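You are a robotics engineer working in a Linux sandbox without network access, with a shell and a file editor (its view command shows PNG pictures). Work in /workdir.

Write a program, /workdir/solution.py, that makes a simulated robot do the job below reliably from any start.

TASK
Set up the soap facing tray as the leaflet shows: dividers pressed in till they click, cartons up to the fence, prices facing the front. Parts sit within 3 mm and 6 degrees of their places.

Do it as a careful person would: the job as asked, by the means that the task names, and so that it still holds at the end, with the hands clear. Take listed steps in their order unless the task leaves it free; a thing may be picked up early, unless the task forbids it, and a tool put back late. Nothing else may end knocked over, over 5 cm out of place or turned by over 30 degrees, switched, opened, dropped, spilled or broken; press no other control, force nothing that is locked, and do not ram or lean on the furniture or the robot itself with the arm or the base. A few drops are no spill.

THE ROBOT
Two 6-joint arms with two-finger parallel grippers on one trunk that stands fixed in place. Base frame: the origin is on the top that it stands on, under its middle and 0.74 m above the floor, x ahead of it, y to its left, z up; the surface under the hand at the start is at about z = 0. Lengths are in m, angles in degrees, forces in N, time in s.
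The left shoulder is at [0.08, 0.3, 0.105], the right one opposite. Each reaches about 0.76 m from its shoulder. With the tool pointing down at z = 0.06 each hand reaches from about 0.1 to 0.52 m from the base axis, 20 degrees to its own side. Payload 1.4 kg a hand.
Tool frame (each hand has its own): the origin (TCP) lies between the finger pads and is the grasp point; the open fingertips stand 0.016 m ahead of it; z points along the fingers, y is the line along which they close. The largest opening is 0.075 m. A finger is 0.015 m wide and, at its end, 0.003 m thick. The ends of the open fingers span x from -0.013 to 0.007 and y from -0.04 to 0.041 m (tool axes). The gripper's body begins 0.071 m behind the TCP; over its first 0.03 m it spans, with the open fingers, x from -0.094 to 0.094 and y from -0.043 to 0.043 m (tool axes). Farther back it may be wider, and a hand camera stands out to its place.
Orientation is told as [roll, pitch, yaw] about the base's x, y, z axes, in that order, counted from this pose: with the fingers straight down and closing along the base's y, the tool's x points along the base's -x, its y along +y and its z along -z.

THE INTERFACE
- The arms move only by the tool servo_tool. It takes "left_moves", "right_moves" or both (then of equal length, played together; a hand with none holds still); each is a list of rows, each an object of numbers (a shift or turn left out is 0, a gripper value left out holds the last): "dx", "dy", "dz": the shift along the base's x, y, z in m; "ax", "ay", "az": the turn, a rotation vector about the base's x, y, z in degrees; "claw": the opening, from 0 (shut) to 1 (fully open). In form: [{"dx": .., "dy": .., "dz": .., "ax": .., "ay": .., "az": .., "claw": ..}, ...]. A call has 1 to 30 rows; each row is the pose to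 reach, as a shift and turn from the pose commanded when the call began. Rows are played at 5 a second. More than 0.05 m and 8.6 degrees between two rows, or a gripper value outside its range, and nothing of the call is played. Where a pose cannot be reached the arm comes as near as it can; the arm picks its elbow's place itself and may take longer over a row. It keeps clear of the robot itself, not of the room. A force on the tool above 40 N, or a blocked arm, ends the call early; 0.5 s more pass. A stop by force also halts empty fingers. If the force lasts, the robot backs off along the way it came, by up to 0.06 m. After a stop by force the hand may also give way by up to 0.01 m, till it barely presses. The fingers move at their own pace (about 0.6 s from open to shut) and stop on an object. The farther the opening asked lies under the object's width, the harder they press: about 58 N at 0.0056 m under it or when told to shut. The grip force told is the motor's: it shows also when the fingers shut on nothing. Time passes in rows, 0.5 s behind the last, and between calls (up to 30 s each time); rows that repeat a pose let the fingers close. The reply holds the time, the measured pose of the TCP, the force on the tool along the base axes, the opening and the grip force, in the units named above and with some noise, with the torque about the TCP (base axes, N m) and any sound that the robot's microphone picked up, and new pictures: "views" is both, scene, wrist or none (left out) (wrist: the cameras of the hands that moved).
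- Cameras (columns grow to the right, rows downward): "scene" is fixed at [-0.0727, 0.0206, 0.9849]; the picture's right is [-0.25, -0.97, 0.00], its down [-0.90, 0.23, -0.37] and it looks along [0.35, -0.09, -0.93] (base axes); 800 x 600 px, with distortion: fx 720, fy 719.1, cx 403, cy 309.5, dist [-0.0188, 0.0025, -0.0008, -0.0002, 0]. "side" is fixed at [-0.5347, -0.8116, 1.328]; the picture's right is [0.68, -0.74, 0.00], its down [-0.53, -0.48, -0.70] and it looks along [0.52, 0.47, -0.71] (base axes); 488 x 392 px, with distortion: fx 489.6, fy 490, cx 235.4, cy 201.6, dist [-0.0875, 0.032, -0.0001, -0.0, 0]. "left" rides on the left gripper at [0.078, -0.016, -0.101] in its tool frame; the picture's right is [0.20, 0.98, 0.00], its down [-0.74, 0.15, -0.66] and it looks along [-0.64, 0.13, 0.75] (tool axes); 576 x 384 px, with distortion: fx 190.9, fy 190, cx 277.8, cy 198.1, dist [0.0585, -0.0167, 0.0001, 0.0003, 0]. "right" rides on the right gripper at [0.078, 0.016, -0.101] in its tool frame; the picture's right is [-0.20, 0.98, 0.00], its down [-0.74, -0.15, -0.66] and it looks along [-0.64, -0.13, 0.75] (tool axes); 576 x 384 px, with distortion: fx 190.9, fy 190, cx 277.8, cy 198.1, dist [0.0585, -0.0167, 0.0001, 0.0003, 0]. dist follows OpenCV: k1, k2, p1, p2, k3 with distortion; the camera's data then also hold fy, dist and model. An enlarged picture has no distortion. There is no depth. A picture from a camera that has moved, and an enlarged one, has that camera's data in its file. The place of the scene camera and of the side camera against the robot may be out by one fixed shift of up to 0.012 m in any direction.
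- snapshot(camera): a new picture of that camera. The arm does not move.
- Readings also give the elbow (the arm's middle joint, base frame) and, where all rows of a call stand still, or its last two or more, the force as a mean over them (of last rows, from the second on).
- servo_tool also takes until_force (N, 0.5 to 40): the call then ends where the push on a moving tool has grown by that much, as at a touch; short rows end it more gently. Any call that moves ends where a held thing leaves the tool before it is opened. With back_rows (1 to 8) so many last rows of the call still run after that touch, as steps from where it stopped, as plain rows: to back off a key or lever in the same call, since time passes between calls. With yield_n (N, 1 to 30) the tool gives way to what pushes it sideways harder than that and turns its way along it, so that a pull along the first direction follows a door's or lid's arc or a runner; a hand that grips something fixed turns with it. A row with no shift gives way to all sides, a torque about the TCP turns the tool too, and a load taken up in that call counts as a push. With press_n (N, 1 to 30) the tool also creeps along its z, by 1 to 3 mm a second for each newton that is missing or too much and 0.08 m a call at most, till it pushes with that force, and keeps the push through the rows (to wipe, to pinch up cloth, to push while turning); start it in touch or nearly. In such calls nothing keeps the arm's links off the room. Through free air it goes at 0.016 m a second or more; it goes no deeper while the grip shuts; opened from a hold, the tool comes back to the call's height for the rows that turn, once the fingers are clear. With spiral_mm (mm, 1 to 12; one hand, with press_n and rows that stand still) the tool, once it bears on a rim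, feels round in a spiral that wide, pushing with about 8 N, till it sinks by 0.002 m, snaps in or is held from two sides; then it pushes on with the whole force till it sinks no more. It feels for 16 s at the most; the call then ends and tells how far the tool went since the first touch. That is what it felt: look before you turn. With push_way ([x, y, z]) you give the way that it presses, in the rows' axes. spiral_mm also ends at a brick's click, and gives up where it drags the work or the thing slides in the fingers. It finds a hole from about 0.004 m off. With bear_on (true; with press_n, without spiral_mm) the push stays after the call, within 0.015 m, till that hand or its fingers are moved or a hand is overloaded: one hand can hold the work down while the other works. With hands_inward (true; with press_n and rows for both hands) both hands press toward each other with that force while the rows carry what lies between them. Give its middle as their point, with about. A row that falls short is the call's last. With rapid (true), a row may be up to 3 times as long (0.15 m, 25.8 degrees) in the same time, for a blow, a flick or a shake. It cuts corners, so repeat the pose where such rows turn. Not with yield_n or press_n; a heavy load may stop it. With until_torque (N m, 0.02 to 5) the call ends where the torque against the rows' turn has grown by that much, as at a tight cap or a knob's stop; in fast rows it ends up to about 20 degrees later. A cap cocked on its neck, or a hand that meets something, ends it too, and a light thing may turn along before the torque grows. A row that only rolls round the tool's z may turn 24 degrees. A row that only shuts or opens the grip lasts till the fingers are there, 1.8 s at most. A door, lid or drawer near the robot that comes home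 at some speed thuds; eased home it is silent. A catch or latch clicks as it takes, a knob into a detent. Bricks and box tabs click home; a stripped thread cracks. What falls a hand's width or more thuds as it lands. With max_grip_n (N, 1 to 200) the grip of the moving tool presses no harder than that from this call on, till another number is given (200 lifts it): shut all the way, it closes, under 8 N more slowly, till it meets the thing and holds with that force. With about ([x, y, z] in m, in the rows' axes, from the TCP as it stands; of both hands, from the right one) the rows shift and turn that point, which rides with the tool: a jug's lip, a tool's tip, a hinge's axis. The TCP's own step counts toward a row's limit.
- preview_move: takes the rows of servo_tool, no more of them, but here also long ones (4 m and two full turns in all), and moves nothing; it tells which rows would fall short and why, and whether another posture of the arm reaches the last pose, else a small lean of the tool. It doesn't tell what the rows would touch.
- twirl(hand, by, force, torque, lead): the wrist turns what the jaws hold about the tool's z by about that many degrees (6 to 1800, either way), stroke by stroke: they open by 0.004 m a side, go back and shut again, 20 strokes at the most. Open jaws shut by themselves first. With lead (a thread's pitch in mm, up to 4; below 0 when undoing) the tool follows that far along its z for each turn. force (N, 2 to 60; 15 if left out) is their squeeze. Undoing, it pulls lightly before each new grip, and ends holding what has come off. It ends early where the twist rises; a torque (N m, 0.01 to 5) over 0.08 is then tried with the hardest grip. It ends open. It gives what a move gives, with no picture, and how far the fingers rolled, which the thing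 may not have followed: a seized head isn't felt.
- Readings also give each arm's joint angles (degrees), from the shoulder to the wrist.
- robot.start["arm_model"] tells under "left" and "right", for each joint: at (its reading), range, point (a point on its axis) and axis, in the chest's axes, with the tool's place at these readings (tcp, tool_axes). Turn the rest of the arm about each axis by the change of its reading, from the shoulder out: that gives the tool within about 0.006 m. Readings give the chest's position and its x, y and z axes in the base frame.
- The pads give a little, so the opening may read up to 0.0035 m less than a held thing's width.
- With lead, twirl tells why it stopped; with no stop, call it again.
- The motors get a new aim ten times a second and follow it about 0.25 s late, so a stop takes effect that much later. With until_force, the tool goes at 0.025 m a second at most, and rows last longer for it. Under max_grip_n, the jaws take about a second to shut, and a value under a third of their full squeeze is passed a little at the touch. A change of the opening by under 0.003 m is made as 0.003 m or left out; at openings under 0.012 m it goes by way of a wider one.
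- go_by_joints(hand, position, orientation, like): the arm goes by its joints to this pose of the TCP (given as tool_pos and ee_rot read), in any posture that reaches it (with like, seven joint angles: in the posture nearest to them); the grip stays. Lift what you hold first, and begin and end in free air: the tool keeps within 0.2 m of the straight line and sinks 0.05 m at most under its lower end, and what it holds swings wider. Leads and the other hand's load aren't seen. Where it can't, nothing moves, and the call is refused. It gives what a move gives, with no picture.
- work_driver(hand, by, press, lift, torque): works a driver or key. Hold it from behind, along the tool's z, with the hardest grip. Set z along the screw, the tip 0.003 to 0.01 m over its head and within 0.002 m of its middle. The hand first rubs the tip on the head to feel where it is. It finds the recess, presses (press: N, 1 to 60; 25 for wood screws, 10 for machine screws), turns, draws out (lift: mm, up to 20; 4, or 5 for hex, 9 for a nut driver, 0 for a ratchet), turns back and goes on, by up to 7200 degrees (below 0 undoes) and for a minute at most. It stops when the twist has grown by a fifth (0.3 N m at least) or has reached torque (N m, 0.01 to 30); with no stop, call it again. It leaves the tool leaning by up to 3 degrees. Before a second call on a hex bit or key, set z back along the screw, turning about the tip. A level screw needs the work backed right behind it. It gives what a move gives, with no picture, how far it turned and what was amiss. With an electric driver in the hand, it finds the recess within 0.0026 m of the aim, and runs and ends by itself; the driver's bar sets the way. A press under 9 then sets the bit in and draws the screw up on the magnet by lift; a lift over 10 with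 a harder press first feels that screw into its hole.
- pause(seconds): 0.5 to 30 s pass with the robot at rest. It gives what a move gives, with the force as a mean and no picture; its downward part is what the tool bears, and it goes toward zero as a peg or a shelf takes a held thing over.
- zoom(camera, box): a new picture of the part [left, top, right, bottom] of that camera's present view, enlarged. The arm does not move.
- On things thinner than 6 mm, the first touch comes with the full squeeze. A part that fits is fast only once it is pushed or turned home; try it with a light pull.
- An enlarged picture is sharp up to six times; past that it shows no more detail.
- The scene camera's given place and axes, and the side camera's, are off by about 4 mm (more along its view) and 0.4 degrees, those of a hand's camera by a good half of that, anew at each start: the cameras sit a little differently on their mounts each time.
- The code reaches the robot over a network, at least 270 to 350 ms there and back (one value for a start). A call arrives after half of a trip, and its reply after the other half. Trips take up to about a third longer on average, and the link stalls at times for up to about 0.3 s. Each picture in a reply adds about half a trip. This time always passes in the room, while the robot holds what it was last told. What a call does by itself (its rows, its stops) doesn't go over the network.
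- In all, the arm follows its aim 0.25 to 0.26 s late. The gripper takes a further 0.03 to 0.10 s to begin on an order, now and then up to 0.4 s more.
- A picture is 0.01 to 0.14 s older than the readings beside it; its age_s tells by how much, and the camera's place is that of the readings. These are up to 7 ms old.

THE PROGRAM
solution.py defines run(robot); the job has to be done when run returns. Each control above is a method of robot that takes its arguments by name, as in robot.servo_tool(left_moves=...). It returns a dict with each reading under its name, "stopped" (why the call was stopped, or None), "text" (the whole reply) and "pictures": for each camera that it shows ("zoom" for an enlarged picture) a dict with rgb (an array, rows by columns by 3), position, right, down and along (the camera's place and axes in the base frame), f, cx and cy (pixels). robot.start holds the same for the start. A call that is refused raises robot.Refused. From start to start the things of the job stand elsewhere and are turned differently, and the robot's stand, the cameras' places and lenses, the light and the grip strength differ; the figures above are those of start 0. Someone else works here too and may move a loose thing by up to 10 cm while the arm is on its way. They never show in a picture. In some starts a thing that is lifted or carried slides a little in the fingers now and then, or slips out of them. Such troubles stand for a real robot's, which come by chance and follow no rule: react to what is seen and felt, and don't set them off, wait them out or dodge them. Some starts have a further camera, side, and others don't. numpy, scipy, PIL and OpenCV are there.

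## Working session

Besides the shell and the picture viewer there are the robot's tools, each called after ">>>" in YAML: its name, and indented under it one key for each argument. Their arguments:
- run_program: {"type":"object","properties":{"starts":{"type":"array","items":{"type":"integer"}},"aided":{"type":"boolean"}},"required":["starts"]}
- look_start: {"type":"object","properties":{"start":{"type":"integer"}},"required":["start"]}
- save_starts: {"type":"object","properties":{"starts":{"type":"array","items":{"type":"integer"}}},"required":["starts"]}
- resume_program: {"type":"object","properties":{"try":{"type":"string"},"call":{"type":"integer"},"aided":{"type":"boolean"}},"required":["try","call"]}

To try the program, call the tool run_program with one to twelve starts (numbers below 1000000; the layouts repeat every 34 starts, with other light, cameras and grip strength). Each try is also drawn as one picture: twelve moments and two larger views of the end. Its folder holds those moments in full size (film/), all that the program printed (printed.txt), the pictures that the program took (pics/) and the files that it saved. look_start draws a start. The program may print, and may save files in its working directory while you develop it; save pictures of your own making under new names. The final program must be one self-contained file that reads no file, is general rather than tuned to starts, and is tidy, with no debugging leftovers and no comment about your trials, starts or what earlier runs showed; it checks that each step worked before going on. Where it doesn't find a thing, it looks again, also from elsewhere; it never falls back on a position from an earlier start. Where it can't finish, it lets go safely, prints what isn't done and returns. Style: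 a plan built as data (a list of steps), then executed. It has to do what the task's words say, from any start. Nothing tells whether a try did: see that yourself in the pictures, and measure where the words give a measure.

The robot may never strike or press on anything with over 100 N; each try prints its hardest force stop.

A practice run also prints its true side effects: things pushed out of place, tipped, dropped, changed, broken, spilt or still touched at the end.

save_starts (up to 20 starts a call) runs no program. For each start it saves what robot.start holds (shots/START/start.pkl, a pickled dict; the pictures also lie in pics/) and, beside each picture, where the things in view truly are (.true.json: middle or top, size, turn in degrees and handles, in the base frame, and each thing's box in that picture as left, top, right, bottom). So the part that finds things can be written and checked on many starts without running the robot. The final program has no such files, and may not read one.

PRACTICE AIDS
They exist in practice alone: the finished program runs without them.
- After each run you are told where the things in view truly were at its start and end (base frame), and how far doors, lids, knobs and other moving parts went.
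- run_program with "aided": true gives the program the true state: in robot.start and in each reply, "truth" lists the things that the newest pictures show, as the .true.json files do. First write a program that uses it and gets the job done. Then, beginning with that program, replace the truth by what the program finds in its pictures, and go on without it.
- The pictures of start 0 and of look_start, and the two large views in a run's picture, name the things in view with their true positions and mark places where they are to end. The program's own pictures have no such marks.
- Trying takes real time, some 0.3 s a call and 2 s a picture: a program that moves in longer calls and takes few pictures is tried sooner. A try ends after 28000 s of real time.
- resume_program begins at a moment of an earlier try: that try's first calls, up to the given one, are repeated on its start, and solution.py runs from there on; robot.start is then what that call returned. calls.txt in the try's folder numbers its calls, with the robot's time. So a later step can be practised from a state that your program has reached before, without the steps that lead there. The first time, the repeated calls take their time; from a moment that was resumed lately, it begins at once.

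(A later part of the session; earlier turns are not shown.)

>>> run_program:
  starts: [44,46,48,49,50,51,52,54]
  aided: true

```text
start 44: the program ran to its end; ended at 1605 s after 875 calls; force stops 0; side effects: none; picture: runs/028_start44/film.png
truly, at the start (base frame, m): facing tray base middle [0.378, -0.028, 0.016], turned -90.0 degrees; pull sled middle [0.504, 0.358, 0.027], turned 174.0 degrees; pull sled middle [0.467, 0.243, 0.027], turned -87.0 degrees; pull sled middle [0.448, 0.164, 0.027], turned -84.0 degrees; front fence middle [0.496, -0.024, 0.023], turned -85.0 degrees; pink price ticket middle [0.237, -0.267, 0.005], turned 90.0 degrees; pink soap carton middle [0.23, -0.176, 0.036], turned 88.0 degrees; pink soap carton middle [0.456, -0.231, 0.036], turned -91.0 degrees; green price ticket middle [0.175, 0.204, 0.005], turned 165.0 degrees; green soap carton middle [0.377, -0.311, 0.036], turned -99.0 degrees; green soap carton middle [0.322, -0.203, 0.036], turned -69.0 degrees; yellow price ticket middle [0.385, 0.233, 0.005], turned -89.0 degrees; yellow soap carton middle [0.293, -0.319, 0.036], turned -66.0 degrees; yellow soap carton middle [0.481, -0.327, 0.036], turned -116.0 degrees; lane divider middle [0.289, 0.32, 0.033], turned -92.0 degrees; lane divider middle [0.288, 0.28, 0.033], turned -92.0 degrees
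truly, at the end (base frame, m): facing tray base middle [0.378, -0.028, 0.016], turned -90.0 degrees; pull sled middle [0.357, 0.043, 0.037], turned -90.0 degrees; pull sled middle [0.355, -0.097, 0.037], turned -90.0 degrees; pull sled middle [0.356, -0.027, 0.037], turned -90.0 degrees; front fence middle [0.328, -0.027, 0.028], turned -90.0 degrees; pink price ticket middle [0.328, 0.042, 0.04], turned -90.0 degrees; pink soap carton middle [0.349, 0.042, 0.05], turned 90.0 degrees; pink soap carton middle [0.38, 0.042, 0.05], turned -89.0 degrees; green price ticket middle [0.328, -0.028, 0.04], turned -90.0 degrees; green soap carton middle [0.349, -0.028, 0.05], turned -91.0 degrees; green soap carton middle [0.381, -0.027, 0.05], turned -90.0 degrees; yellow price ticket middle [0.328, -0.097, 0.04], turned -90.0 degrees; yellow soap carton middle [0.349, -0.098, 0.05], turned -90.0 degrees; yellow soap carton middle [0.381, -0.097, 0.05], turned -90.0 degrees; lane divider middle [0.38, 0.007, 0.033], turned -90.0 degrees; lane divider middle [0.381, 0.077, 0.033], turned -90.0 degrees
At the sled: the left camera does not show the sled as expected.
At the green ticket: the green ticket sticks in its guides.

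start 46: the program ran to its end; ended at 1276 s after 585 calls; force stops 0; side effects: none; picture: runs/028_start46/film.png
truly, at the start (base frame, m): facing tray base middle [0.386, 0.009, 0.016], turned -94.0 degrees; pull sled middle [0.544, 0.38, 0.027], turned 81.0 degrees; pull sled middle [0.445, 0.285, 0.027], turned -112.0 degrees; pull sled middle [0.425, 0.195, 0.027], turned -89.0 degrees; front fence middle [0.509, 0.01, 0.023], turned -95.0 degrees; pink price ticket middle [0.205, -0.247, 0.005], turned -7.0 degrees; pink soap carton middle [0.289, -0.218, 0.036], turned -116.0 degrees; pink soap carton middle [0.495, -0.224, 0.036], turned -92.0 degrees; green price ticket middle [0.281, -0.153, 0.005], turned -115.0 degrees; green soap carton middle [0.411, -0.345, 0.036], turned -96.0 degrees; green soap carton middle [0.404, -0.21, 0.036], turned -93.0 degrees; yellow price ticket middle [0.174, -0.081, 0.005], turned -169.0 degrees; yellow soap carton middle [0.29, -0.344, 0.036], turned -74.0 degrees; yellow soap carton middle [0.579, -0.272, 0.036], turned -87.0 degrees; lane divider middle [0.215, 0.271, 0.033], turned -90.0 degrees; lane divider middle [0.215, 0.231, 0.033], turned -90.0 degrees
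truly, at the end (base frame, m): facing tray base middle [0.386, 0.009, 0.016], turned -94.0 degrees; pull sled middle [0.37, 0.08, 0.037], turned -94.0 degrees; pull sled middle [0.365, 0.01, 0.037], turned -94.0 degrees; pull sled middle [0.36, -0.059, 0.037], turned -94.0 degrees; front fence middle [0.337, 0.012, 0.028], turned -94.0 degrees; pink price ticket middle [0.172, -0.431, 0.005], turned -61.0 degrees; pink soap carton middle [0.289, -0.218, 0.036], turned -116.0 degrees; pink soap carton middle [0.495, -0.224, 0.036], turned -92.0 degrees; green price ticket middle [0.281, -0.153, 0.005], turned -115.0 degrees; green soap carton middle [0.411, -0.345, 0.036], turned -96.0 degrees; green soap carton middle [0.404, -0.21, 0.036], turned -93.0 degrees; yellow price ticket middle [0.174, -0.081, 0.005], turned -169.0 degrees; yellow soap carton middle [0.29, -0.344, 0.036], turned -74.0 degrees; yellow soap carton middle [0.579, -0.272, 0.036], turned -87.0 degrees; lane divider middle [0.396, 0.113, 0.033], turned -94.0 degrees; lane divider middle [0.391, 0.043, 0.033], turned -94.0 degrees
At the pink ticket: the right camera does not show the pink ticket as expected.
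At the pink ticket: the right camera does not show the pink ticket as expected.
At the pink ticket: the left camera does not show the pink ticket as expected.
At the pink ticket: the left camera does not show the pink ticket as expected.
At the pink ticket: the left camera does not show the pink ticket as expected.
At the pink ticket: the left camera does not show the pink ticket as expected.
At the pink ticket: the left camera does not show the pink ticket as expected.
At the pink ticket: the left camera does not show the pink ticket as expected.
At the pink ticket: the left camera does not show the pink ticket as expected.
At the pink ticket: the left camera does not show the pink ticket as expected.
At the pink ticket: the left fingers did not close on the pink ticket.
At the pink ticket: the left fingers did not close on the pink ticket.
At the pink ticket: the left camera does not show the pink ticket as expected.
At the pink ticket: the left camera does not show the pink ticket as expected.
At the pink ticket: the left fingers did not close on the pink ticket.
At the pink ticket: the left camera does not show the pink ticket as expected.
Giving up: the pink ticket cannot be brought to its place.
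Not done: the pink ticket at (-70, -49.4, 40) mm on the tray.
Not done: the green ticket at (0, -49.4, 40) mm on the tray.
Not done: the yellow ticket at (70, -49.4, 40) mm on the tray.
Not done: the pink carton at (-70, -27.6, 50) mm on the tray.
Not done: the green carton at (0, -27.6, 50) mm on the tray.
Not done: the yellow carton at (70, -27.6, 50) mm on the tray.
Not done: the pink carton at (-70, 3.8, 50) mm on the tray.
Not done: the green carton at (0, 3.8, 50) mm on the tray.
Not done: the yellow carton at (70, 3.8, 50) mm on the tray.

start 48: the program ran to its end; ended at 1820 s after 1008 calls; force stops 0; side effects: none; picture: runs/028_start48/film.png
truly, at the start (base frame, m): facing tray base middle [0.392, 0.016, 0.016], turned -92.0 degrees; pull sled middle [0.378, 0.346, 0.027], turned 76.0 degrees; pull sled middle [0.41, 0.259, 0.027], turned -89.0 degrees; pull sled middle [0.455, 0.198, 0.027], turned 90.0 degrees; front fence middle [0.505, -0.01, 0.023], turned -90.0 degrees; pink price ticket middle [0.265, -0.285, 0.005], turned -87.0 degrees; pink soap carton middle [0.175, -0.143, 0.036], turned -69.0 degrees; pink soap carton middle [0.448, -0.17, 0.036], turned -116.0 degrees; green price ticket middle [0.544, -0.172, 0.005], turned 95.0 degrees; green soap carton middle [0.397, -0.336, 0.036], turned -101.0 degrees; green soap carton middle [0.36, -0.207, 0.036], turned -109.0 degrees; yellow price ticket middle [0.272, -0.117, 0.005], turned -116.0 degrees; yellow soap carton middle [0.318, -0.322, 0.036], turned -115.0 degrees; yellow soap carton middle [0.471, -0.317, 0.036], turned -65.0 degrees; lane divider middle [0.205, 0.292, 0.033], turned -86.0 degrees; lane divider middle [0.208, 0.252, 0.033], turned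 -86.0 degrees
truly, at the end (base frame, m): facing tray base middle [0.392, 0.016, 0.016], turned -92.0 degrees; pull sled middle [0.371, 0.017, 0.037], turned -93.0 degrees; pull sled middle [0.367, -0.053, 0.037], turned -92.0 degrees; pull sled middle [0.373, 0.087, 0.037], turned -92.0 degrees; front fence middle [0.343, 0.018, 0.028], turned -92.0 degrees; pink price ticket middle [0.346, 0.09, 0.04], turned -92.0 degrees; pink soap carton middle [0.367, 0.088, 0.05], turned -92.0 degrees; pink soap carton middle [0.397, 0.087, 0.05], turned 88.0 degrees; green price ticket middle [0.342, 0.018, 0.04], turned -92.0 degrees; green soap carton middle [0.364, 0.018, 0.05], turned -92.0 degrees; green soap carton middle [0.394, 0.016, 0.05], turned -93.0 degrees; yellow price ticket middle [0.339, -0.051, 0.04], turned -92.0 degrees; yellow soap carton middle [0.361, -0.053, 0.05], turned -92.0 degrees; yellow soap carton middle [0.392, -0.054, 0.05], turned -92.0 degrees; lane divider middle [0.399, 0.121, 0.033], turned -92.0 degrees; lane divider middle [0.396, 0.051, 0.033], turned -92.0 degrees

start 49: the program ran to its end; ended at 1888 s after 1012 calls; force stops 0; side effects: none; picture: runs/028_start49/film.png
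truly, at the start (base frame, m): facing tray base middle [0.378, -0.001, 0.016], turned -91.0 degrees; pull sled middle [0.371, 0.356, 0.027], turned -106.0 degrees; pull sled middle [0.445, 0.258, 0.027], turned -102.0 degrees; pull sled middle [0.389, 0.179, 0.027], turned -89.0 degrees; front fence middle [0.49, 0.007, 0.023], turned -89.0 degrees; pink price ticket middle [0.176, -0.087, 0.005], turned 150.0 degrees; pink soap carton middle [0.195, -0.199, 0.036], turned -119.0 degrees; pink soap carton middle [0.457, -0.178, 0.036], turned -114.0 degrees; green price ticket middle [0.234, 0.08, 0.006], turned 89.0 degrees; green soap carton middle [0.399, -0.306, 0.036], turned -62.0 degrees; green soap carton middle [0.357, -0.181, 0.036], turned -73.0 degrees; yellow price ticket middle [0.264, 0.154, 0.005], turned -7.0 degrees; yellow soap carton middle [0.286, -0.296, 0.036], turned -115.0 degrees; yellow soap carton middle [0.572, -0.222, 0.036], turned 100.0 degrees; lane divider middle [0.224, 0.334, 0.033], turned -86.0 degrees; lane divider middle [0.227, 0.294, 0.033], turned -86.0 degrees
truly, at the end (base frame, m): facing tray base middle [0.378, -0.001, 0.016], turned -91.0 degrees; pull sled middle [0.357, 0.0, 0.037], turned -91.0 degrees; pull sled middle [0.358, 0.069, 0.037], turned -91.0 degrees; pull sled middle [0.357, -0.071, 0.037], turned -91.0 degrees; front fence middle [0.329, 0.0, 0.028], turned -91.0 degrees; pink price ticket middle [0.329, 0.069, 0.04], turned -91.0 degrees; pink soap carton middle [0.383, 0.069, 0.05], turned -91.0 degrees; pink soap carton middle [0.351, 0.068, 0.05], turned -90.0 degrees; green price ticket middle [0.328, -0.002, 0.04], turned -91.0 degrees; green soap carton middle [0.381, 0.0, 0.05], turned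 -90.0 degrees; green soap carton middle [0.35, 0.0, 0.05], turned -91.0 degrees; yellow price ticket middle [0.327, -0.07, 0.04], turned -90.0 degrees; yellow soap carton middle [0.348, -0.07, 0.05], turned -91.0 degrees; yellow soap carton middle [0.379, -0.071, 0.05], turned 89.0 degrees; lane divider middle [0.382, 0.104, 0.033], turned -91.0 degrees; lane divider middle [0.381, 0.034, 0.033], turned -91.0 degrees
At the sled: the left hand has no free way down.

start 50: the program ran to its end; ended at 1407 s after 709 calls; force stops 0; side effects: none; picture: runs/028_start50/film.png
truly, at the start (base frame, m): facing tray base middle [0.365, 0.083, 0.016], turned -88.0 degrees; pull sled middle [0.449, 0.42, 0.027], turned 96.0 degrees; pull sled middle [0.168, 0.34, 0.027], turned 15.0 degrees; pull sled middle [0.438, 0.299, 0.027], turned -108.0 degrees; front fence middle [0.485, 0.052, 0.023], turned -99.0 degrees; pink price ticket middle [0.195, 0.15, 0.005], turned 15.0 degrees; pink soap carton middle [0.318, -0.11, 0.036], turned -93.0 degrees; pink soap carton middle [0.433, -0.09, 0.036], turned -87.0 degrees; green price ticket middle [0.194, -0.152, 0.005], turned 98.0 degrees; green soap carton middle [0.342, -0.237, 0.036], turned -72.0 degrees; green soap carton middle [0.382, -0.15, 0.036], turned -96.0 degrees; yellow price ticket middle [0.161, 0.014, 0.005], turned 20.0 degrees; yellow soap carton middle [0.249, -0.183, 0.036], turned -95.0 degrees; yellow soap carton middle [0.533, -0.126, 0.036], turned -126.0 degrees; lane divider middle [0.287, 0.416, 0.033], turned -93.0 degrees; lane divider middle [0.285, 0.376, 0.033], turned -93.0 degrees
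truly, at the end (base frame, m): facing tray base middle [0.365, 0.083, 0.016], turned -88.0 degrees; pull sled middle [0.344, 0.083, 0.037], turned -88.0 degrees; pull sled middle [0.341, 0.153, 0.037], turned -88.0 degrees; pull sled middle [0.346, 0.012, 0.037], turned -89.0 degrees; front fence middle [0.315, 0.081, 0.028], turned -88.0 degrees; pink price ticket middle [0.171, -0.059, 0.005], turned 60.0 degrees; pink soap carton middle [0.318, -0.11, 0.036], turned -93.0 degrees; pink soap carton middle [0.433, -0.09, 0.036], turned -87.0 degrees; green price ticket middle [0.194, -0.152, 0.005], turned 98.0 degrees; green soap carton middle [0.342, -0.237, 0.036], turned -72.0 degrees; green soap carton middle [0.382, -0.15, 0.036], turned -96.0 degrees; yellow price ticket middle [0.161, 0.014, 0.005], turned 20.0 degrees; yellow soap carton middle [0.249, -0.183, 0.036], turned -95.0 degrees; yellow soap carton middle [0.533, -0.126, 0.036], turned -126.0 degrees; lane divider middle [0.364, 0.188, 0.033], turned -88.0 degrees; lane divider middle [0.366, 0.118, 0.033], turned -88.0 degrees
At the divider: the divider has not clicked.
At the fence: the right camera does not show the fence and the tray as expected.
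At the fence: the right camera does not show the fence and the tray as expected.
At the fence: the right camera does not show the fence and the tray as expected.
At the fence: the fence sticks in its guides.
At the fence: the fence sticks in its guides.
At the fence: the fence sticks in its guides.
At the fence: the fence sticks in its guides.
At the fence: the left arm cannot keep a straight line there.
At the pink ticket: the right camera does not show the pink ticket as expected.
At the pink ticket: the right camera does not show the pink ticket as expected.
At the pink ticket: the right camera does not show the pink ticket as expected.
At the pink ticket: the right camera does not show the pink ticket as expected.
At the pink ticket: the right camera does not show the pink ticket as expected.
At the pink ticket: the right camera does not show the pink ticket as expected.
At the pink ticket: the right camera does not show the pink ticket as expected.
At the pink ticket: the right camera does not show the pink ticket as expected.
At the pink ticket: the right camera does not show the pink ticket as expected.
At the pink ticket: the right camera does not show the pink ticket as expected.
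At the pink ticket: the right camera does not show the pink ticket as expected.
At the pink ticket: the right camera does not show the pink ticket as expected.
At the pink ticket: the right camera does not show the pink ticket as expected.
At the pink ticket: the right camera does not show the pink ticket as expected.
Giving up: the pink ticket cannot be brought to its place.
Not done: the pink ticket at (-70, -49.4, 40) mm on the tray.
Not done: the green ticket at (0, -49.4, 40) mm on the tray.
Not done: the yellow ticket at (70, -49.4, 40) mm on the tray.
Not done: the pink carton at (-70, -27.6, 50) mm on the tray.
Not done: the green carton at (0, -27.6, 50) mm on the tray.
Not done: the yellow carton at (70, -27.6, 50) mm on the tray.
Not done: the pink carton at (-70, 3.8, 50) mm on the tray.
Not done: the green carton at (0, 3.8, 50) mm on the tray.
Not done: the yellow carton at (70, 3.8, 50) mm on the tray.

start 51: the program ran to its end; ended at 2040 s after 1071 calls; force stops 0; side effects: none; picture: runs/028_start51/film.png
truly, at the start (base frame, m): facing tray base middle [0.365, 0.014, 0.016], turned -93.0 degrees; pull sled middle [0.144, 0.235, 0.027], turned 177.0 degrees; pull sled middle [0.445, 0.311, 0.027], turned 160.0 degrees; pull sled middle [0.464, 0.195, 0.027], turned -77.0 degrees; front fence middle [0.479, -0.024, 0.023], turned -95.0 degrees; pink price ticket middle [0.157, 0.108, 0.005], turned 44.0 degrees; pink soap carton middle [0.232, -0.243, 0.036], turned -103.0 degrees; pink soap carton middle [0.497, -0.189, 0.036], turned -62.0 degrees; green price ticket middle [0.213, -0.048, 0.005], turned -83.0 degrees; green soap carton middle [0.402, -0.299, 0.036], turned -122.0 degrees; green soap carton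 middle [0.412, -0.165, 0.036], turned -48.0 degrees; yellow price ticket middle [0.274, -0.181, 0.005], turned 171.0 degrees; yellow soap carton middle [0.279, -0.362, 0.036], turned 131.0 degrees; yellow soap carton middle [0.515, -0.323, 0.036], turned -88.0 degrees; lane divider middle [0.291, 0.329, 0.033], turned -88.0 degrees; lane divider middle [0.293, 0.289, 0.033], turned -88.0 degrees
truly, at the end (base frame, m): facing tray base middle [0.365, 0.014, 0.016], turned -93.0 degrees; pull sled middle [0.346, 0.085, 0.037], turned -93.0 degrees; pull sled middle [0.341, -0.055, 0.037], turned -92.0 degrees; pull sled middle [0.345, 0.015, 0.037], turned -93.0 degrees; front fence middle [0.315, 0.017, 0.028], turned -93.0 degrees; pink price ticket middle [0.318, 0.086, 0.04], turned -93.0 degrees; pink soap carton middle [0.341, 0.086, 0.05], turned -94.0 degrees; pink soap carton middle [0.371, 0.084, 0.05], turned -93.0 degrees; green price ticket middle [0.316, 0.016, 0.04], turned -93.0 degrees; green soap carton middle [0.336, 0.017, 0.05], turned -93.0 degrees; green soap carton middle [0.367, 0.015, 0.05], turned -92.0 degrees; yellow price ticket middle [0.312, -0.053, 0.04], turned -93.0 degrees; yellow soap carton middle [0.365, -0.055, 0.05], turned 88.0 degrees; yellow soap carton middle [0.333, -0.053, 0.05], turned -93.0 degrees; lane divider middle [0.372, 0.119, 0.033], turned -93.0 degrees; lane divider middle [0.366, -0.021, 0.033], turned -93.0 degrees
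At the sled: the left arm was stopped: stopped in row 13 (left hand): the held thing left the tool; the commanded pose is now the measured one.
The sled has slipped out of the left hand.
At the sled: the sled lies another way than it seemed to.
At the sled: the sled does not lie as it seemed to.
At the sled: the right fingers did not close on the sled.
At the sled: something is in the way of the sled.
At the green ticket: the green ticket sticks in its guides.
At the pink carton: the pink carton does not go between its guides.

start 52: the program ran to its end; ended at 1414 s after 734 calls; force stops 0; side effects: none; picture: runs/028_start52/film.png
truly, at the start (base frame, m): facing tray base middle [0.37, -0.006, 0.016], turned -90.0 degrees; pull sled middle [0.476, 0.342, 0.027], turned -96.0 degrees; pull sled middle [0.457, 0.252, 0.027], turned -88.0 degrees; pull sled middle [0.455, 0.176, 0.027], turned -93.0 degrees; front fence middle [0.506, 0.015, 0.023], turned -85.0 degrees; pink price ticket middle [0.227, -0.326, 0.005], turned 69.0 degrees; pink soap carton middle [0.19, -0.139, 0.036], turned -70.0 degrees; pink soap carton middle [0.442, -0.222, 0.036], turned -81.0 degrees; green price ticket middle [0.191, 0.141, 0.005], turned -39.0 degrees; green soap carton middle [0.306, -0.214, 0.036], turned -110.0 degrees; green soap carton middle [0.383, -0.25, 0.036], turned -81.0 degrees; yellow price ticket middle [0.198, 0.275, 0.005], turned -167.0 degrees; yellow soap carton middle [0.168, -0.253, 0.036], turned -59.0 degrees; yellow soap carton middle [0.57, -0.265, 0.036], turned 43.0 degrees; lane divider middle [0.298, 0.333, 0.033], turned -89.0 degrees; lane divider middle [0.299, 0.293, 0.033], turned -89.0 degrees
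truly, at the end (base frame, m): facing tray base middle [0.37, -0.006, 0.016], turned -90.0 degrees; pull sled middle [0.349, -0.077, 0.037], turned -90.0 degrees; pull sled middle [0.348, 0.064, 0.037], turned -90.0 degrees; pull sled middle [0.348, -0.006, 0.037], turned -90.0 degrees; front fence middle [0.32, -0.006, 0.028], turned -90.0 degrees; pink price ticket middle [0.319, 0.065, 0.04], turned -90.0 degrees; pink soap carton middle [0.341, 0.064, 0.05], turned -90.0 degrees; pink soap carton middle [0.372, 0.063, 0.05], turned -90.0 degrees; green price ticket middle [0.32, -0.006, 0.04], turned -90.0 degrees; green soap carton middle [0.373, -0.005, 0.05], turned -90.0 degrees; green soap carton middle [0.341, -0.006, 0.05], turned -90.0 degrees; yellow price ticket middle [0.32, -0.077, 0.04], turned -91.0 degrees; yellow soap carton middle [0.373, -0.075, 0.05], turned 91.0 degrees; yellow soap carton middle [0.341, -0.076, 0.05], turned 90.0 degrees; lane divider middle [0.372, 0.099, 0.033], turned -90.0 degrees; lane divider middle [0.372, 0.029, 0.033], turned -90.0 degrees
At the sled: the left camera does not show the sled as expected.

start 54: the program ran to its end; ended at 1726 s after 918 calls; force stops 0; side effects: none; picture: runs/028_start54/film.png
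truly, at the start (base frame, m): facing tray base middle [0.37, -0.043, 0.016], turned -93.0 degrees; pull sled middle [0.569, 0.357, 0.027], turned -88.0 degrees; pull sled middle [0.409, 0.279, 0.027], turned 171.0 degrees; pull sled middle [0.451, 0.158, 0.027], turned -66.0 degrees; front fence middle [0.493, -0.078, 0.023], turned -91.0 degrees; pink price ticket middle [0.213, -0.242, 0.005], turned 77.0 degrees; pink soap carton middle [0.177, -0.132, 0.036], turned -102.0 degrees; pink soap carton middle [0.537, -0.205, 0.036], turned -77.0 degrees; green price ticket middle [0.177, 0.179, 0.005], turned -74.0 degrees; green soap carton middle [0.278, -0.227, 0.036], turned -101.0 degrees; green soap carton middle [0.355, -0.279, 0.036], turned 1.0 degrees; yellow price ticket middle [0.201, 0.243, 0.005], turned 99.0 degrees; yellow soap carton middle [0.399, -0.36, 0.036], turned -61.0 degrees; yellow soap carton middle [0.553, -0.283, 0.036], turned -114.0 degrees; lane divider middle [0.304, 0.278, 0.033], turned -93.0 degrees; lane divider middle [0.301, 0.238, 0.033], turned -93.0 degrees
truly, at the end (base frame, m): facing tray base middle [0.37, -0.043, 0.016], turned -93.0 degrees; pull sled middle [0.353, 0.028, 0.037], turned -93.0 degrees; pull sled middle [0.344, -0.111, 0.037], turned -93.0 degrees; pull sled middle [0.35, -0.042, 0.037], turned -94.0 degrees; front fence middle [0.321, -0.041, 0.028], turned -93.0 degrees; pink price ticket middle [0.324, 0.031, 0.04], turned -93.0 degrees; pink soap carton middle [0.346, 0.028, 0.05], turned -93.0 degrees; pink soap carton middle [0.377, 0.026, 0.05], turned -94.0 degrees; green price ticket middle [0.32, -0.041, 0.04], turned -93.0 degrees; green soap carton middle [0.341, -0.042, 0.05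], turned -93.0 degrees; green soap carton middle [0.374, -0.044, 0.05], turned -94.0 degrees; yellow price ticket middle [0.316, -0.11, 0.04], turned -93.0 degrees; yellow soap carton middle [0.337, -0.111, 0.05], turned -93.0 degrees; yellow soap carton middle [0.368, -0.112, 0.05], turned -94.0 degrees; lane divider middle [0.374, -0.008, 0.033], turned -93.0 degrees; lane divider middle [0.378, 0.062, 0.033], turned -93.0 degrees
At the divider: the right hand has no free way down.
At the sled: the left camera does not show the sled as expected.
```

```bash
cd /workdir && cat dev/judge.py | head -40; grep -n -A400 "pink ticket" runs/028_start46/trace.txt | head -120 | cut -c1-220
```

```text
"""paste 'truly, at the end' lines on stdin: errors in the tray frame (mm, deg)"""
import sys,re,numpy as np
for line in sys.stdin:
    T=[(n.strip(),np.array(eval(p))*1000,float(a)) for n,p,a in re.findall(r'(?:: |; )([a-z ]+) middle (\[[^\]]*\]), turned (-?[\d.]+)',line)]
    if not T: continue
    _,c,yaw=next(t for t in T if 'base' in t[0]); r=np.radians(yaw); R=np.array([[np.cos(r),np.sin(r)],[-np.sin(r),np.cos(r)]])
    L={'pink':-70,'green':0,'yellow':70}; out=[]; worst=0
    for n,p,a in T:
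        if 'base' in n: continue
        xy=R@(p-c)[:2]; k=n.split()[-1]
        G={'sled':[(x,-21,37) for x in L.values()],'fence':[(0,-49.4,27.5)],'divider':[(x,3.4,33) for x in(-105,-35,35,105)]}.get(k) or ([(L[n.split()[0]],-49.4,40)] if k=='ticket' else [(L[n.split()[0]],y,50) for y in(-27.8,3.2)])
        e=min((np.r_[xy,p[2]]-g for g in G),key=np.linalg.norm); per=360 if k in('sled','ticket') else 180
        da=(a-yaw+per/2)%per-per/2; worst=max(worst,np.linalg.norm(e))
        out.append(f"{n.split()[0][0]}{k[0]}({e[0]:.1f},{e[1]:.1f},{e[2]:.0f}|{da:.0f})"+('!!' if np.linalg.norm(e)>2.5 or abs(da)>4 else ''))
    print(f'worst {worst:.1f} n={len(out)}',' '.join(out))
112:[112]    review pink ticket 0.5 121 [1.2 0.4]
113-[112] ===== ('divider', (-35, 3.4, 33)) 1 214
114-[112] route 0.4 divider [0.221 0.242 0.033] [('left', [[-1.0, -0.0, -0.0], [0.0, 0.17, -0.98], [0.0, -0.0, 0.01]])] last  
115-[114] look l OK tra:0.85/261 div:0.98/113 rac:0.75/1050 rai:0.53/58 div:0.97/109 hand [ 0.3 -0.   0.6 -0.1  0.   0. ] part [ 0.4 -0.2 -0.  -0.  -0.   0.1]  true [-211.4 -185.1   33. ] tilt 0 est-true [-0.2 -0.2 -0. ]
116-[116] look l OK tra:0.88/260 div:0.98/112 rac:0.73/1001 div:0.95/105 hand [ 0.3 -0.5  0.7 -0.1 -0.2 -0.2] part [ 0.3 -0.1 -0.   0.   0.  -0.1]  true [-211.4 -185.1   33. ] tilt 0 est-true [-0.1  0.  -0. ]
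117-[117]    trim False 0.62 [0.   0.   0.   0.   0.29 0.72] [ 20.27 -22.24 132.7   60.6   91.3   21.5 ]
118-[118]    trim False 0.81 [ 0.    0.    0.   -0.19  0.   -0.39] [ 20.25 -21.27 138.85  53.25  91.31  21.67]
119-[118] at grasp [ 0.8  0.1  0.2 -1.3 -0.8  1.4]
120-[119] closed 0.003 0.004
121-[123]    slip? 0.97 [0.98] [ 0.1 -0.3  0.8  0.2  0.1  0. ]
122-[123] look l OK div:0.99/113 fen:0.95/133 div:0.94/110 sta:0.97/147 tra:0.86/1436 div:0.97/56 hand [ 0.6  0.2  0.6 -0.  -0.2  0. ] grip [-0.1  0.3 -0.   0.2 -0.2  0.1]  true [-35.4   4.7 132. ] tilt 1 est-true [-0.5 
123-[125] descent (0, 0.0211) [-0.   0.7 -1.3  2.2  3.7  1.2] [ 3.9 -3.5  1.2]
124-[126]    slip? 0.98 [0.94] [-0.  -0.   0.3  0.3 -0.1  0.1]
125-[126] look l OK div:0.95/118 fen:0.96/64 sta:0.95/93 div:0.92/60 tra:0.88/1636 div:0.98/54 hand [-0.9  0.2 -0.6  0.1  0.1 -0.1] grip [-0.1  0.2 -0.1  0.2 -0.   0.2]  true [-35.3   2.7  53. ] tilt 1 est-true [-0.8 -0.
126-[126]    trim False 3.01 [ 0.   -0.23  0.   -0.52 -0.2   0.  ] [35.6  34.52 72.21 66.   92.69 33.48]
127-[127]    trim False 2.31 [ 0.   -0.17  0.   -0.15 -0.21  0.  ] [35.56 34.42 72.28 65.56 92.63 33.43]
128-[128]    trim False 2.01 [ 0.    0.    0.   -0.16  0.    0.  ] [35.65 34.45 72.17 65.64 92.64 33.52]
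129-[129]    trim False 1.5 [ 0.    0.    0.    0.3  -0.37 -0.12] [35.53 34.33 72.36 65.   92.66 33.46]
130-[130]    trim False 1.34 [0.   0.   0.   0.15 0.   0.  ] [35.62 34.43 72.1  65.4  92.5  33.47]
131-[131]    slip? 0.98 [0.98] [-0.   0.3 -0.5 -0.4 -0.  -0.1]
132-[131] look l OK div:0.95/118 fen:0.94/65 sta:0.97/95 div:0.94/61 tra:0.89/1657 div:0.98/54 hand [ 0.1 -0.3  0.3 -0.  -0.1 -0.1] grip [-0.2  0.2 -0.1  0.1  0.1  0.2]  true [-33.4   4.8  54. ] tilt 0 est-true [-0.5  0.
133-[131]    trim False 1.18 [0.   0.   0.   0.17 0.   0.  ] [35.6  34.47 72.03 65.48 92.53 33.52]
134-[131]    trim True 0.84 [ 0.    0.    0.    0.17 -0.09 -0.08] [35.6  34.47 72.03 65.48 92.53 33.52]
135-[132]    trim True 0.15 [ 0.    0.    0.    0.    0.   -0.09] [35.62 34.44 72.12 65.59 92.47 33.49]
136-[133] dropped 0 0.15 [ 0.3  0.6  7.5 15.9 26.9  2.8] [-4.8  3.6 -0.5]
137-[135] down [-0.3  0.1  0.2  1.4  8.4  1. ] [-1.8  1.4  0.1]
138-[136] HEARD  snap
139-[136] press 16 [0. 0. 0.] [-2.5  1.4 16.2] [-0.2  -0.68  0.  ] [396.1  53.9  42.9]
140-[140] RESULT divider True [0. 0. 0. 0. 0. 0.]
141-[144]    review rack 0.46 275 [1.7 0.6]
142-[144] ===== ('divider', (-105, 3.4, 33)) 1 266
143-[144] route 0.8 divider [0.221 0.282 0.033] [('left', [[-1.0, -0.0, -0.0], [0.0, 0.17, -0.98], [0.0, 0.02, 0.01]])] last  
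144-[146] look l OK tra:0.88/144 rac:0.81/814 div:0.97/113 hand [ 0.6 -0.1  0.7  0.1 -0.3 -0.1] part [ 0.8  0.4  0.   0.1  0.  -0.2]  true [-251.3 -187.7   33. ] tilt 0 est-true [-0.8  0.   0. ]
145-[148] look l OK tra:0.77/133 rac:0.80/794 div:0.92/108 hand [ 0.1  0.   0.4  0.1 -0.1 -0.1] part [ 0.3  0.2  0.   0.2  0.  -0. ]  true [-251.3 -187.7   33. ] tilt 0 est-true [-1.   0.3  0.1]
146-[149]    trim False 1.0 [ 0.    0.33  0.    0.18  0.   -0.64] [  6.42 -19.06 130.57  58.71  88.66   8.  ]
147-[150]    trim False 1.22 [ 0.   -0.18  0.    0.   -0.41  0.  ] [  6.21 -17.24 136.45  51.56  88.94   7.71]
148-[150] at grasp [-0.1 -1.2  0.6 -3.5 -5.5 -0.8]
149-[151] closed 0.003 0.004
150-[155]    slip? 0.93 [0.94] [-0.1  0.  -0.4  0.3  0.1 -0. ]
151-[155] look l OK div:0.99/116 sle:0.83/205 div:1.00/57 fen:0.98/154 tra:0.75/858 div:0.93/86 hand [ 0.3  0.2  1.1 -0.  -0.2  0.1] grip [ 0.2  0.3  0.5  0.3 -0.6  0.2]  true [-105.6    5.1  132. ] tilt 1 est-true [-0.5
152-[157] descent (0, 0.0211) [-0.4 -0.2  1.4  1.6  2.1  2.8] [-0.1 -0.2  2. ]
153-[158]    slip? 0.99 [0.99] [ 0.  -0.2  0.2 -0.1 -0.1  0.1]
154-[158] look l OK div:0.94/142 sle:0.85/217 fen:1.00/101 div:0.86/45 tra:0.76/939 div:0.99/93 hand [-0.1  1.1  0.3  0.1  0.  -0. ] grip [ 0.   0.1 -0.6  0.2  0.   0.2]  true [-105.4    3.1   57. ] tilt 1 est-true [-0.2
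155-[158]    trim False 5.5 [ 0.   -1.5   2.99 -3.28 -0.16 -0.21] [25.8  31.75 75.78 64.45 91.35 23.83]
156-[159]    trim False 2.86 [ 0.29 -0.39  0.    0.    0.35  0.  ] [25.68 30.62 78.77 61.06 91.16 23.65]
157-[160]    trim False 2.54 [ 0.   -0.34  0.    0.   -0.15  0.  ] [25.86 30.56 78.8  61.12 91.49 23.73]
158-[161]    trim False 1.49 [ 0.   -0.17  0.    0.   -0.12  0.  ] [25.74 30.46 78.73 61.18 91.21 23.71]
159-[162]    trim False 0.65 [ 0.   0.   0.   0.  -0.2  0. ] [25.72 30.29 78.78 61.21 91.25 23.68]
160-[163]    slip? 0.99 [0.99] [ 0.1 -0.1  0.3  0.2 -0.1 -0. ]
161-[163] look l OK div:0.87/139 sle:0.91/222 fen:1.00/104 div:0.85/49 tra:0.76/935 div:0.99/93 hand [-0.5 -0.9 -0.4  0.   0.1 -0.2] grip [ 0.1  0.1 -0.7  0.2 -0.   0.2]  true [-104.5    4.2   52. ] tilt 1 est-true [-0.1
162-[163]    trim False 1.37 [ 0.   -0.17  0.    0.    0.   -0.22] [25.71 30.37 78.71 61.23 91.23 23.76]
163-[163]    trim True 0.48 [ 0.    0.    0.    0.    0.   -0.24] [25.71 30.37 78.71 61.23 91.23 23.76]
164-[164] dropped 0 0.48 [-0.2  0.4  7.7  3.6 12.3  2.6] [-2.4  0.8 -0.1]
165-[166] down [-0.9  0.5  0.5  5.   1.8 -2.3] [-1.8  1.1  1.9]
166-[167] HEARD  snap
167-[167] press 16 [0. 0. 0.] [-4.1  1.6 12.9] [-0.11 -0.43  0.  ] [425.7 122.4  43.4]
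168-[171] RESULT divider True [0. 0. 0. 0. 0. 0.]
169-[174]    review rack 0.46 288 [1.5 1.3]
170:[174]    review pink ticket 0.5 121 [1.1 0.8]
171-[174] ===== ('sled', (70, -21, 37)) 1 315
172-[174] route 1.0 sled [0.432 0.205 0.027] [('left', [[-1.0, -0.0, -0.0], [0.0, 0.5, -0.87], [0.0, 0.05, 0.02]])] last  
173-[176] look l OK sle:0.97/251 fen:0.93/27 sle:0.95/179 sle:0.96/185 hand [-0.4 -0.   1.  -0.1  0.  -0. ] part [-0.2 -0.4 -0.1  0.2  0.   0. ]  true [-188.1   26.8   27. ] tilt 0 est-true [ 0.3 -0.2 -0.1]
174-[178] look l OK sle:0.93/237 fen:0.98/29 sle:0.95/182 sle:0.95/179 hand [-0.2 -0.2  0.4 -0.  -0.  -0. ] part [ 0.3 -0.3  0.1  0.2 -0.  -0. ]  true [-188.1   26.8   27. ] tilt 0 est-true [0.5 0.1 0. ]
175-[179]    trim False 0.84 [0.   0.38 0.   0.   0.   0.78] [14.94 18.38 96.38 36.04 96.12 15.  ]
176-[180]    trim False 0.99 [ 0.    0.    0.   -0.25  0.   -0.47] [ 15.04  19.86 101.31  29.69  96.    15.02]
177-[180] at grasp [ 0.8  0.2  1.  -0.8 -3.   0.9]
178-[181] closed 0.0408 0.042
179-[185]    slip? 0.88 [0.87] [ 0.1 -0.   0.3 -0.4 -0.   0.1]
180-[185] look l OK div:1.00/61 div:0.98/82 div:0.95/137 fen:0.97/100 tra:0.89/549 sle:0.88/143 hand [ 0.6 -0.2  0.  -0.1  0.  -0.1] grip [ 1.1 -0.2  0.6 -0.1  1.  -0.2]  true [ 70.5 -21.5 132. ] tilt 1 est-true [0.3 0.3
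181-[187] descent (0, 0.011) [ 0.5  1.5 -1.1  6.7  3.4  2. ] [ 4.6 -5.   1. ]
182-[188]    slip? 0.82 [0.92] [ 0.1  0.7  0.7 -1.2 -0.   0.1]
183-[188] look l OK div:0.87/126 div:0.98/108 div:0.98/109 fen:1.00/45 tra:0.76/627 sle:0.82/160 hand [-1.2 -0.8 -0.5  0.   0.1 -0.2] grip [ 1.  -0.1  0.7 -0.2  1.6 -0.3]  true [ 69.5 -21.5  46. ] tilt 0 est-true [-0.3  
184-[188]    trim False 2.03 [ 0.    0.    0.   -0.36  0.    0.  ] [ 48.79  39.68  65.41  52.31 109.24  42.23]
185-[189]    trim False 1.69 [0.31 0.   0.   0.21 0.61 0.  ] [ 48.73  39.64  65.53  51.6  109.23  42.22]
186-[190]    trim False 1.9 [ 0.    0.    0.   -0.83 -0.22  0.  ] [ 48.98  39.7   65.47  52.69 109.89  42.2 ]
187-[191]    trim False 1.57 [ 0.    0.    0.    0.   -0.32  0.13] [ 48.86  39.62  65.54  51.85 109.78  42.24]
188-[192]    trim False 1.57 [ 0.    0.    0.    0.   -0.45 -0.13] [ 48.81  39.69  65.41  51.86 109.73  42.26]
189-[193]    slip? 0.86 [0.88] [ 0.1  1.1  0.1 -0.7 -0.   0.1]
190-[193] look l OK div:0.84/128 div:0.98/107 div:0.86/107 fen:1.00/47 tra:0.73/600 sle:0.86/160 hand [-0.2  0.1  0.2  0.1 -0.1 -0.1] grip [ 1.1 -0.1  0.3 -0.   1.6 -0.2]  true [ 69.4 -18.5  46. ] tilt 1 est-true [ 0.5 -
191-[193]    trim False 2.42 [ 0.    0.19  0.    0.   -0.38  0.17] [ 48.77  39.73  65.29  51.95 109.68  42.27]
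192-[194]    trim False 1.95 [ 0.   0.   0.   0.   0.  -0.3] [ 48.81  39.85  65.28  51.96 109.28  42.58]
193-[194]    trim True 0.66 [ 0.    0.    0.   -0.12  0.   -0.4 ] [ 48.81  39.85  65.28  51.96 109.28  42.58]
194-[195]    trim True 0.55 [0.  0.  0.  0.  0.  0.2] [ 48.79  39.73  65.18  51.93 109.28  42.03]
195-[196]    trim True 1.26 [ 0.    0.    0.    0.31 -0.1  -0.11] [ 48.77  39.75  65.1   51.69 109.31  42.34]
196-[197]    trim True 0.56 [ 0.    0.    0.   -0.13  0.   -0.19] [ 48.72  39.8   65.04  52.16 109.02  42.3 ]
197-[198]    trim True 0.6 [ 0.    0.    0.    0.12 -0.08  0.  ] [ 48.65  39.72  65.16  51.84 109.02  42.23]
198-[199]    trim True 0.78 [0.   0.   0.   0.17 0.07 0.  ] [ 48.59  39.78  65.12  51.81 108.72  42.19]
199-[200]    trim True 1.72 [ 0.    0.    0.   -0.37 -0.16  0.  ] [ 48.63  39.67  65.32  52.18 109.03  42.2 ]
200-[201]    trim True 0.38 [0.   0.   0.   0.   0.09 0.08] [ 48.62  39.77  65.07  52.1  108.81  42.28]
201-[202]    trim True 1.13 [ 0.    0.    0.    0.2   0.   -0.15] [ 48.63  39.81  65.03  51.87 108.88  42.38]
202-[203] dropped 0 1.13 [ 2.5 -2.8  5.3 -3.  17.7  2.4] [-1.   2.4  1.4]
203-[206] pushed [ 2.6 -2.8  5.5 -2.9 19.5  0.7] [-1.3  1.7 -0.9]
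204-[208]    slip? 0.88 [0.9] [ 0.1  0.3  0.6 -0.8 -0.1  0.1]
205-[208] look l OK div:0.97/93 div:0.87/143 div:0.83/84 fen:1.00/49 tra:0.78/661 sle:0.88/177 hand [-0.9 -0.5 -0.6  0.1  0.1 -0.1] grip [ 1.2  0.   0.7 -0.1  0.8 -0.3]  true [ 74.3 -17.2  44. ] tilt 1 est-true [-0.3 -0.
206-[208]    trim False 2.69 [ 0.   -0.34  0.    1.02  0.   -0.15] [ 48.58  40.47  64.53  51.64 108.77  42.35]
207-[209]    trim False 2.37 [0.   0.   0.35 0.   0.   0.  ] [ 48.57  39.81  64.74  52.21 108.79  42.36]
208-[210]    trim False 1.9 [ 0.    0.    0.   -0.19  0.   -0.24] [ 48.6   39.86  65.23  52.15 108.82  42.38]
209-[211]    trim False 1.57 [ 0.    0.    0.    0.   -0.25 -0.3 ] [ 48.59  39.85  65.27  51.71 108.82  41.96]
210-[212]    trim False 1.48 [0.   0.   0.   0.19 0.   0.22] [ 48.61  39.82  65.32  51.64 108.75  41.78]
211-[213]    slip? 0.89 [0.93] [ 0.2  1.4  0.8 -1.5  0.   0.2]
212-[213] look l OK div:0.99/108 div:0.86/131 div:0.90/105 fen:1.00/46 tra:0.78/574 sle:0.89/160 hand [ 0.1  0.2  0.3  0.  -0.1  0. ] grip [ 1.   0.   0.9 -0.1  1.9 -0.3]  true [ 71.4 -19.4  46. ] tilt 1 est-true [-0.2  
213-[213]    trim False 2.23 [0.44 0.   0.   0.3  1.19 0.32] [ 48.6   39.91  65.14  51.79 108.75  41.88]
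214-[214]    trim False 2.33 [0.   0.   0.   0.   0.48 0.66] [ 48.89  39.81  65.21  52.28 109.3   42.03]
215-[215]    trim False 2.16 [ 0.33  0.    0.    0.    0.3  -0.61] [ 48.8   39.87  65.05  52.14 109.84  42.71]
216-[216]    trim False 2.51 [0.   0.   0.   0.21 0.17 0.  ] [ 49.22  39.75  65.21  51.98 110.3   42.42]
217-[217]    trim False 2.09 [0.   0.   0.   0.   0.   0.19] [ 49.15  39.81  65.23  52.21 110.32  42.39]
218-[217]    trim True 1.14 [ 0.    0.    0.   -0.28 -0.17 -0.31] [ 49.15  39.81  65.23  52.21 110.32  42.39]
219-[218]    trim True 2.0 [ 0.    0.    0.    0.37 -0.31  0.  ] [ 49.09  39.76  65.27  51.49 110.3   41.98]
220-[219]    trim True 1.2 [ 0.    0.    0.    0.23 -0.18  0.  ] [ 49.02  39.75  65.36  51.55 109.99  41.98]
221-[220]    trim True 0.95 [ 0.    0.    0.    0.16 -0.16  0.  ] [ 49.    39.75  65.37  51.64 109.96  42.08]
222-[221]    trim True 1.04 [ 0.    0.    0.    0.17 -0.18  0.  ] [ 48.99  39.77  65.32  51.67 109.95  42.07]
223-[222]    trim True 1.51 [ 0.    0.    0.   -0.29 -0.16  0.  ] [ 48.98  39.8   65.48  52.   109.9   42.09]
224-[223]    trim True 1.52 [ 0.    0.    0.   -0.18  0.34  0.  ] [ 49.16  39.74  65.36  52.   109.85  42.09]
225-[224]    trim True 1.58 [ 0.    0.    0.    0.2  -0.34  0.  ] [ 49.07  39.87  65.22  51.72 110.3   42.07]
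226-[225]    trim True 2.88 [ 0.    0.    0.   -0.18  0.82  0.  ] [ 49.21  39.82  65.35  52.   109.48  42.08]
227-[226] dropped 1 2.88 [-0.9 -1.1  3.2 17.2 23.  -3.8] [ 0.5 -0.1  0.4]
228-[229] pushed [-0.4 -1.   2.4 18.8 24.7 -3. ] [ 1.  -2.7  0.5]
229-[230] slid [  0.8  -0.1   2.3 -25.8  17.1  -1.2] [  0.8  -0.1   2.3 -25.8  17.1  -1.2]
230-[232] RESULT sled False [ 0.  -0.1  0.   0.   0.   0. ]
231-[237]    seated tray 0.83 0.2 [-0.   0.  -0.2] 
```

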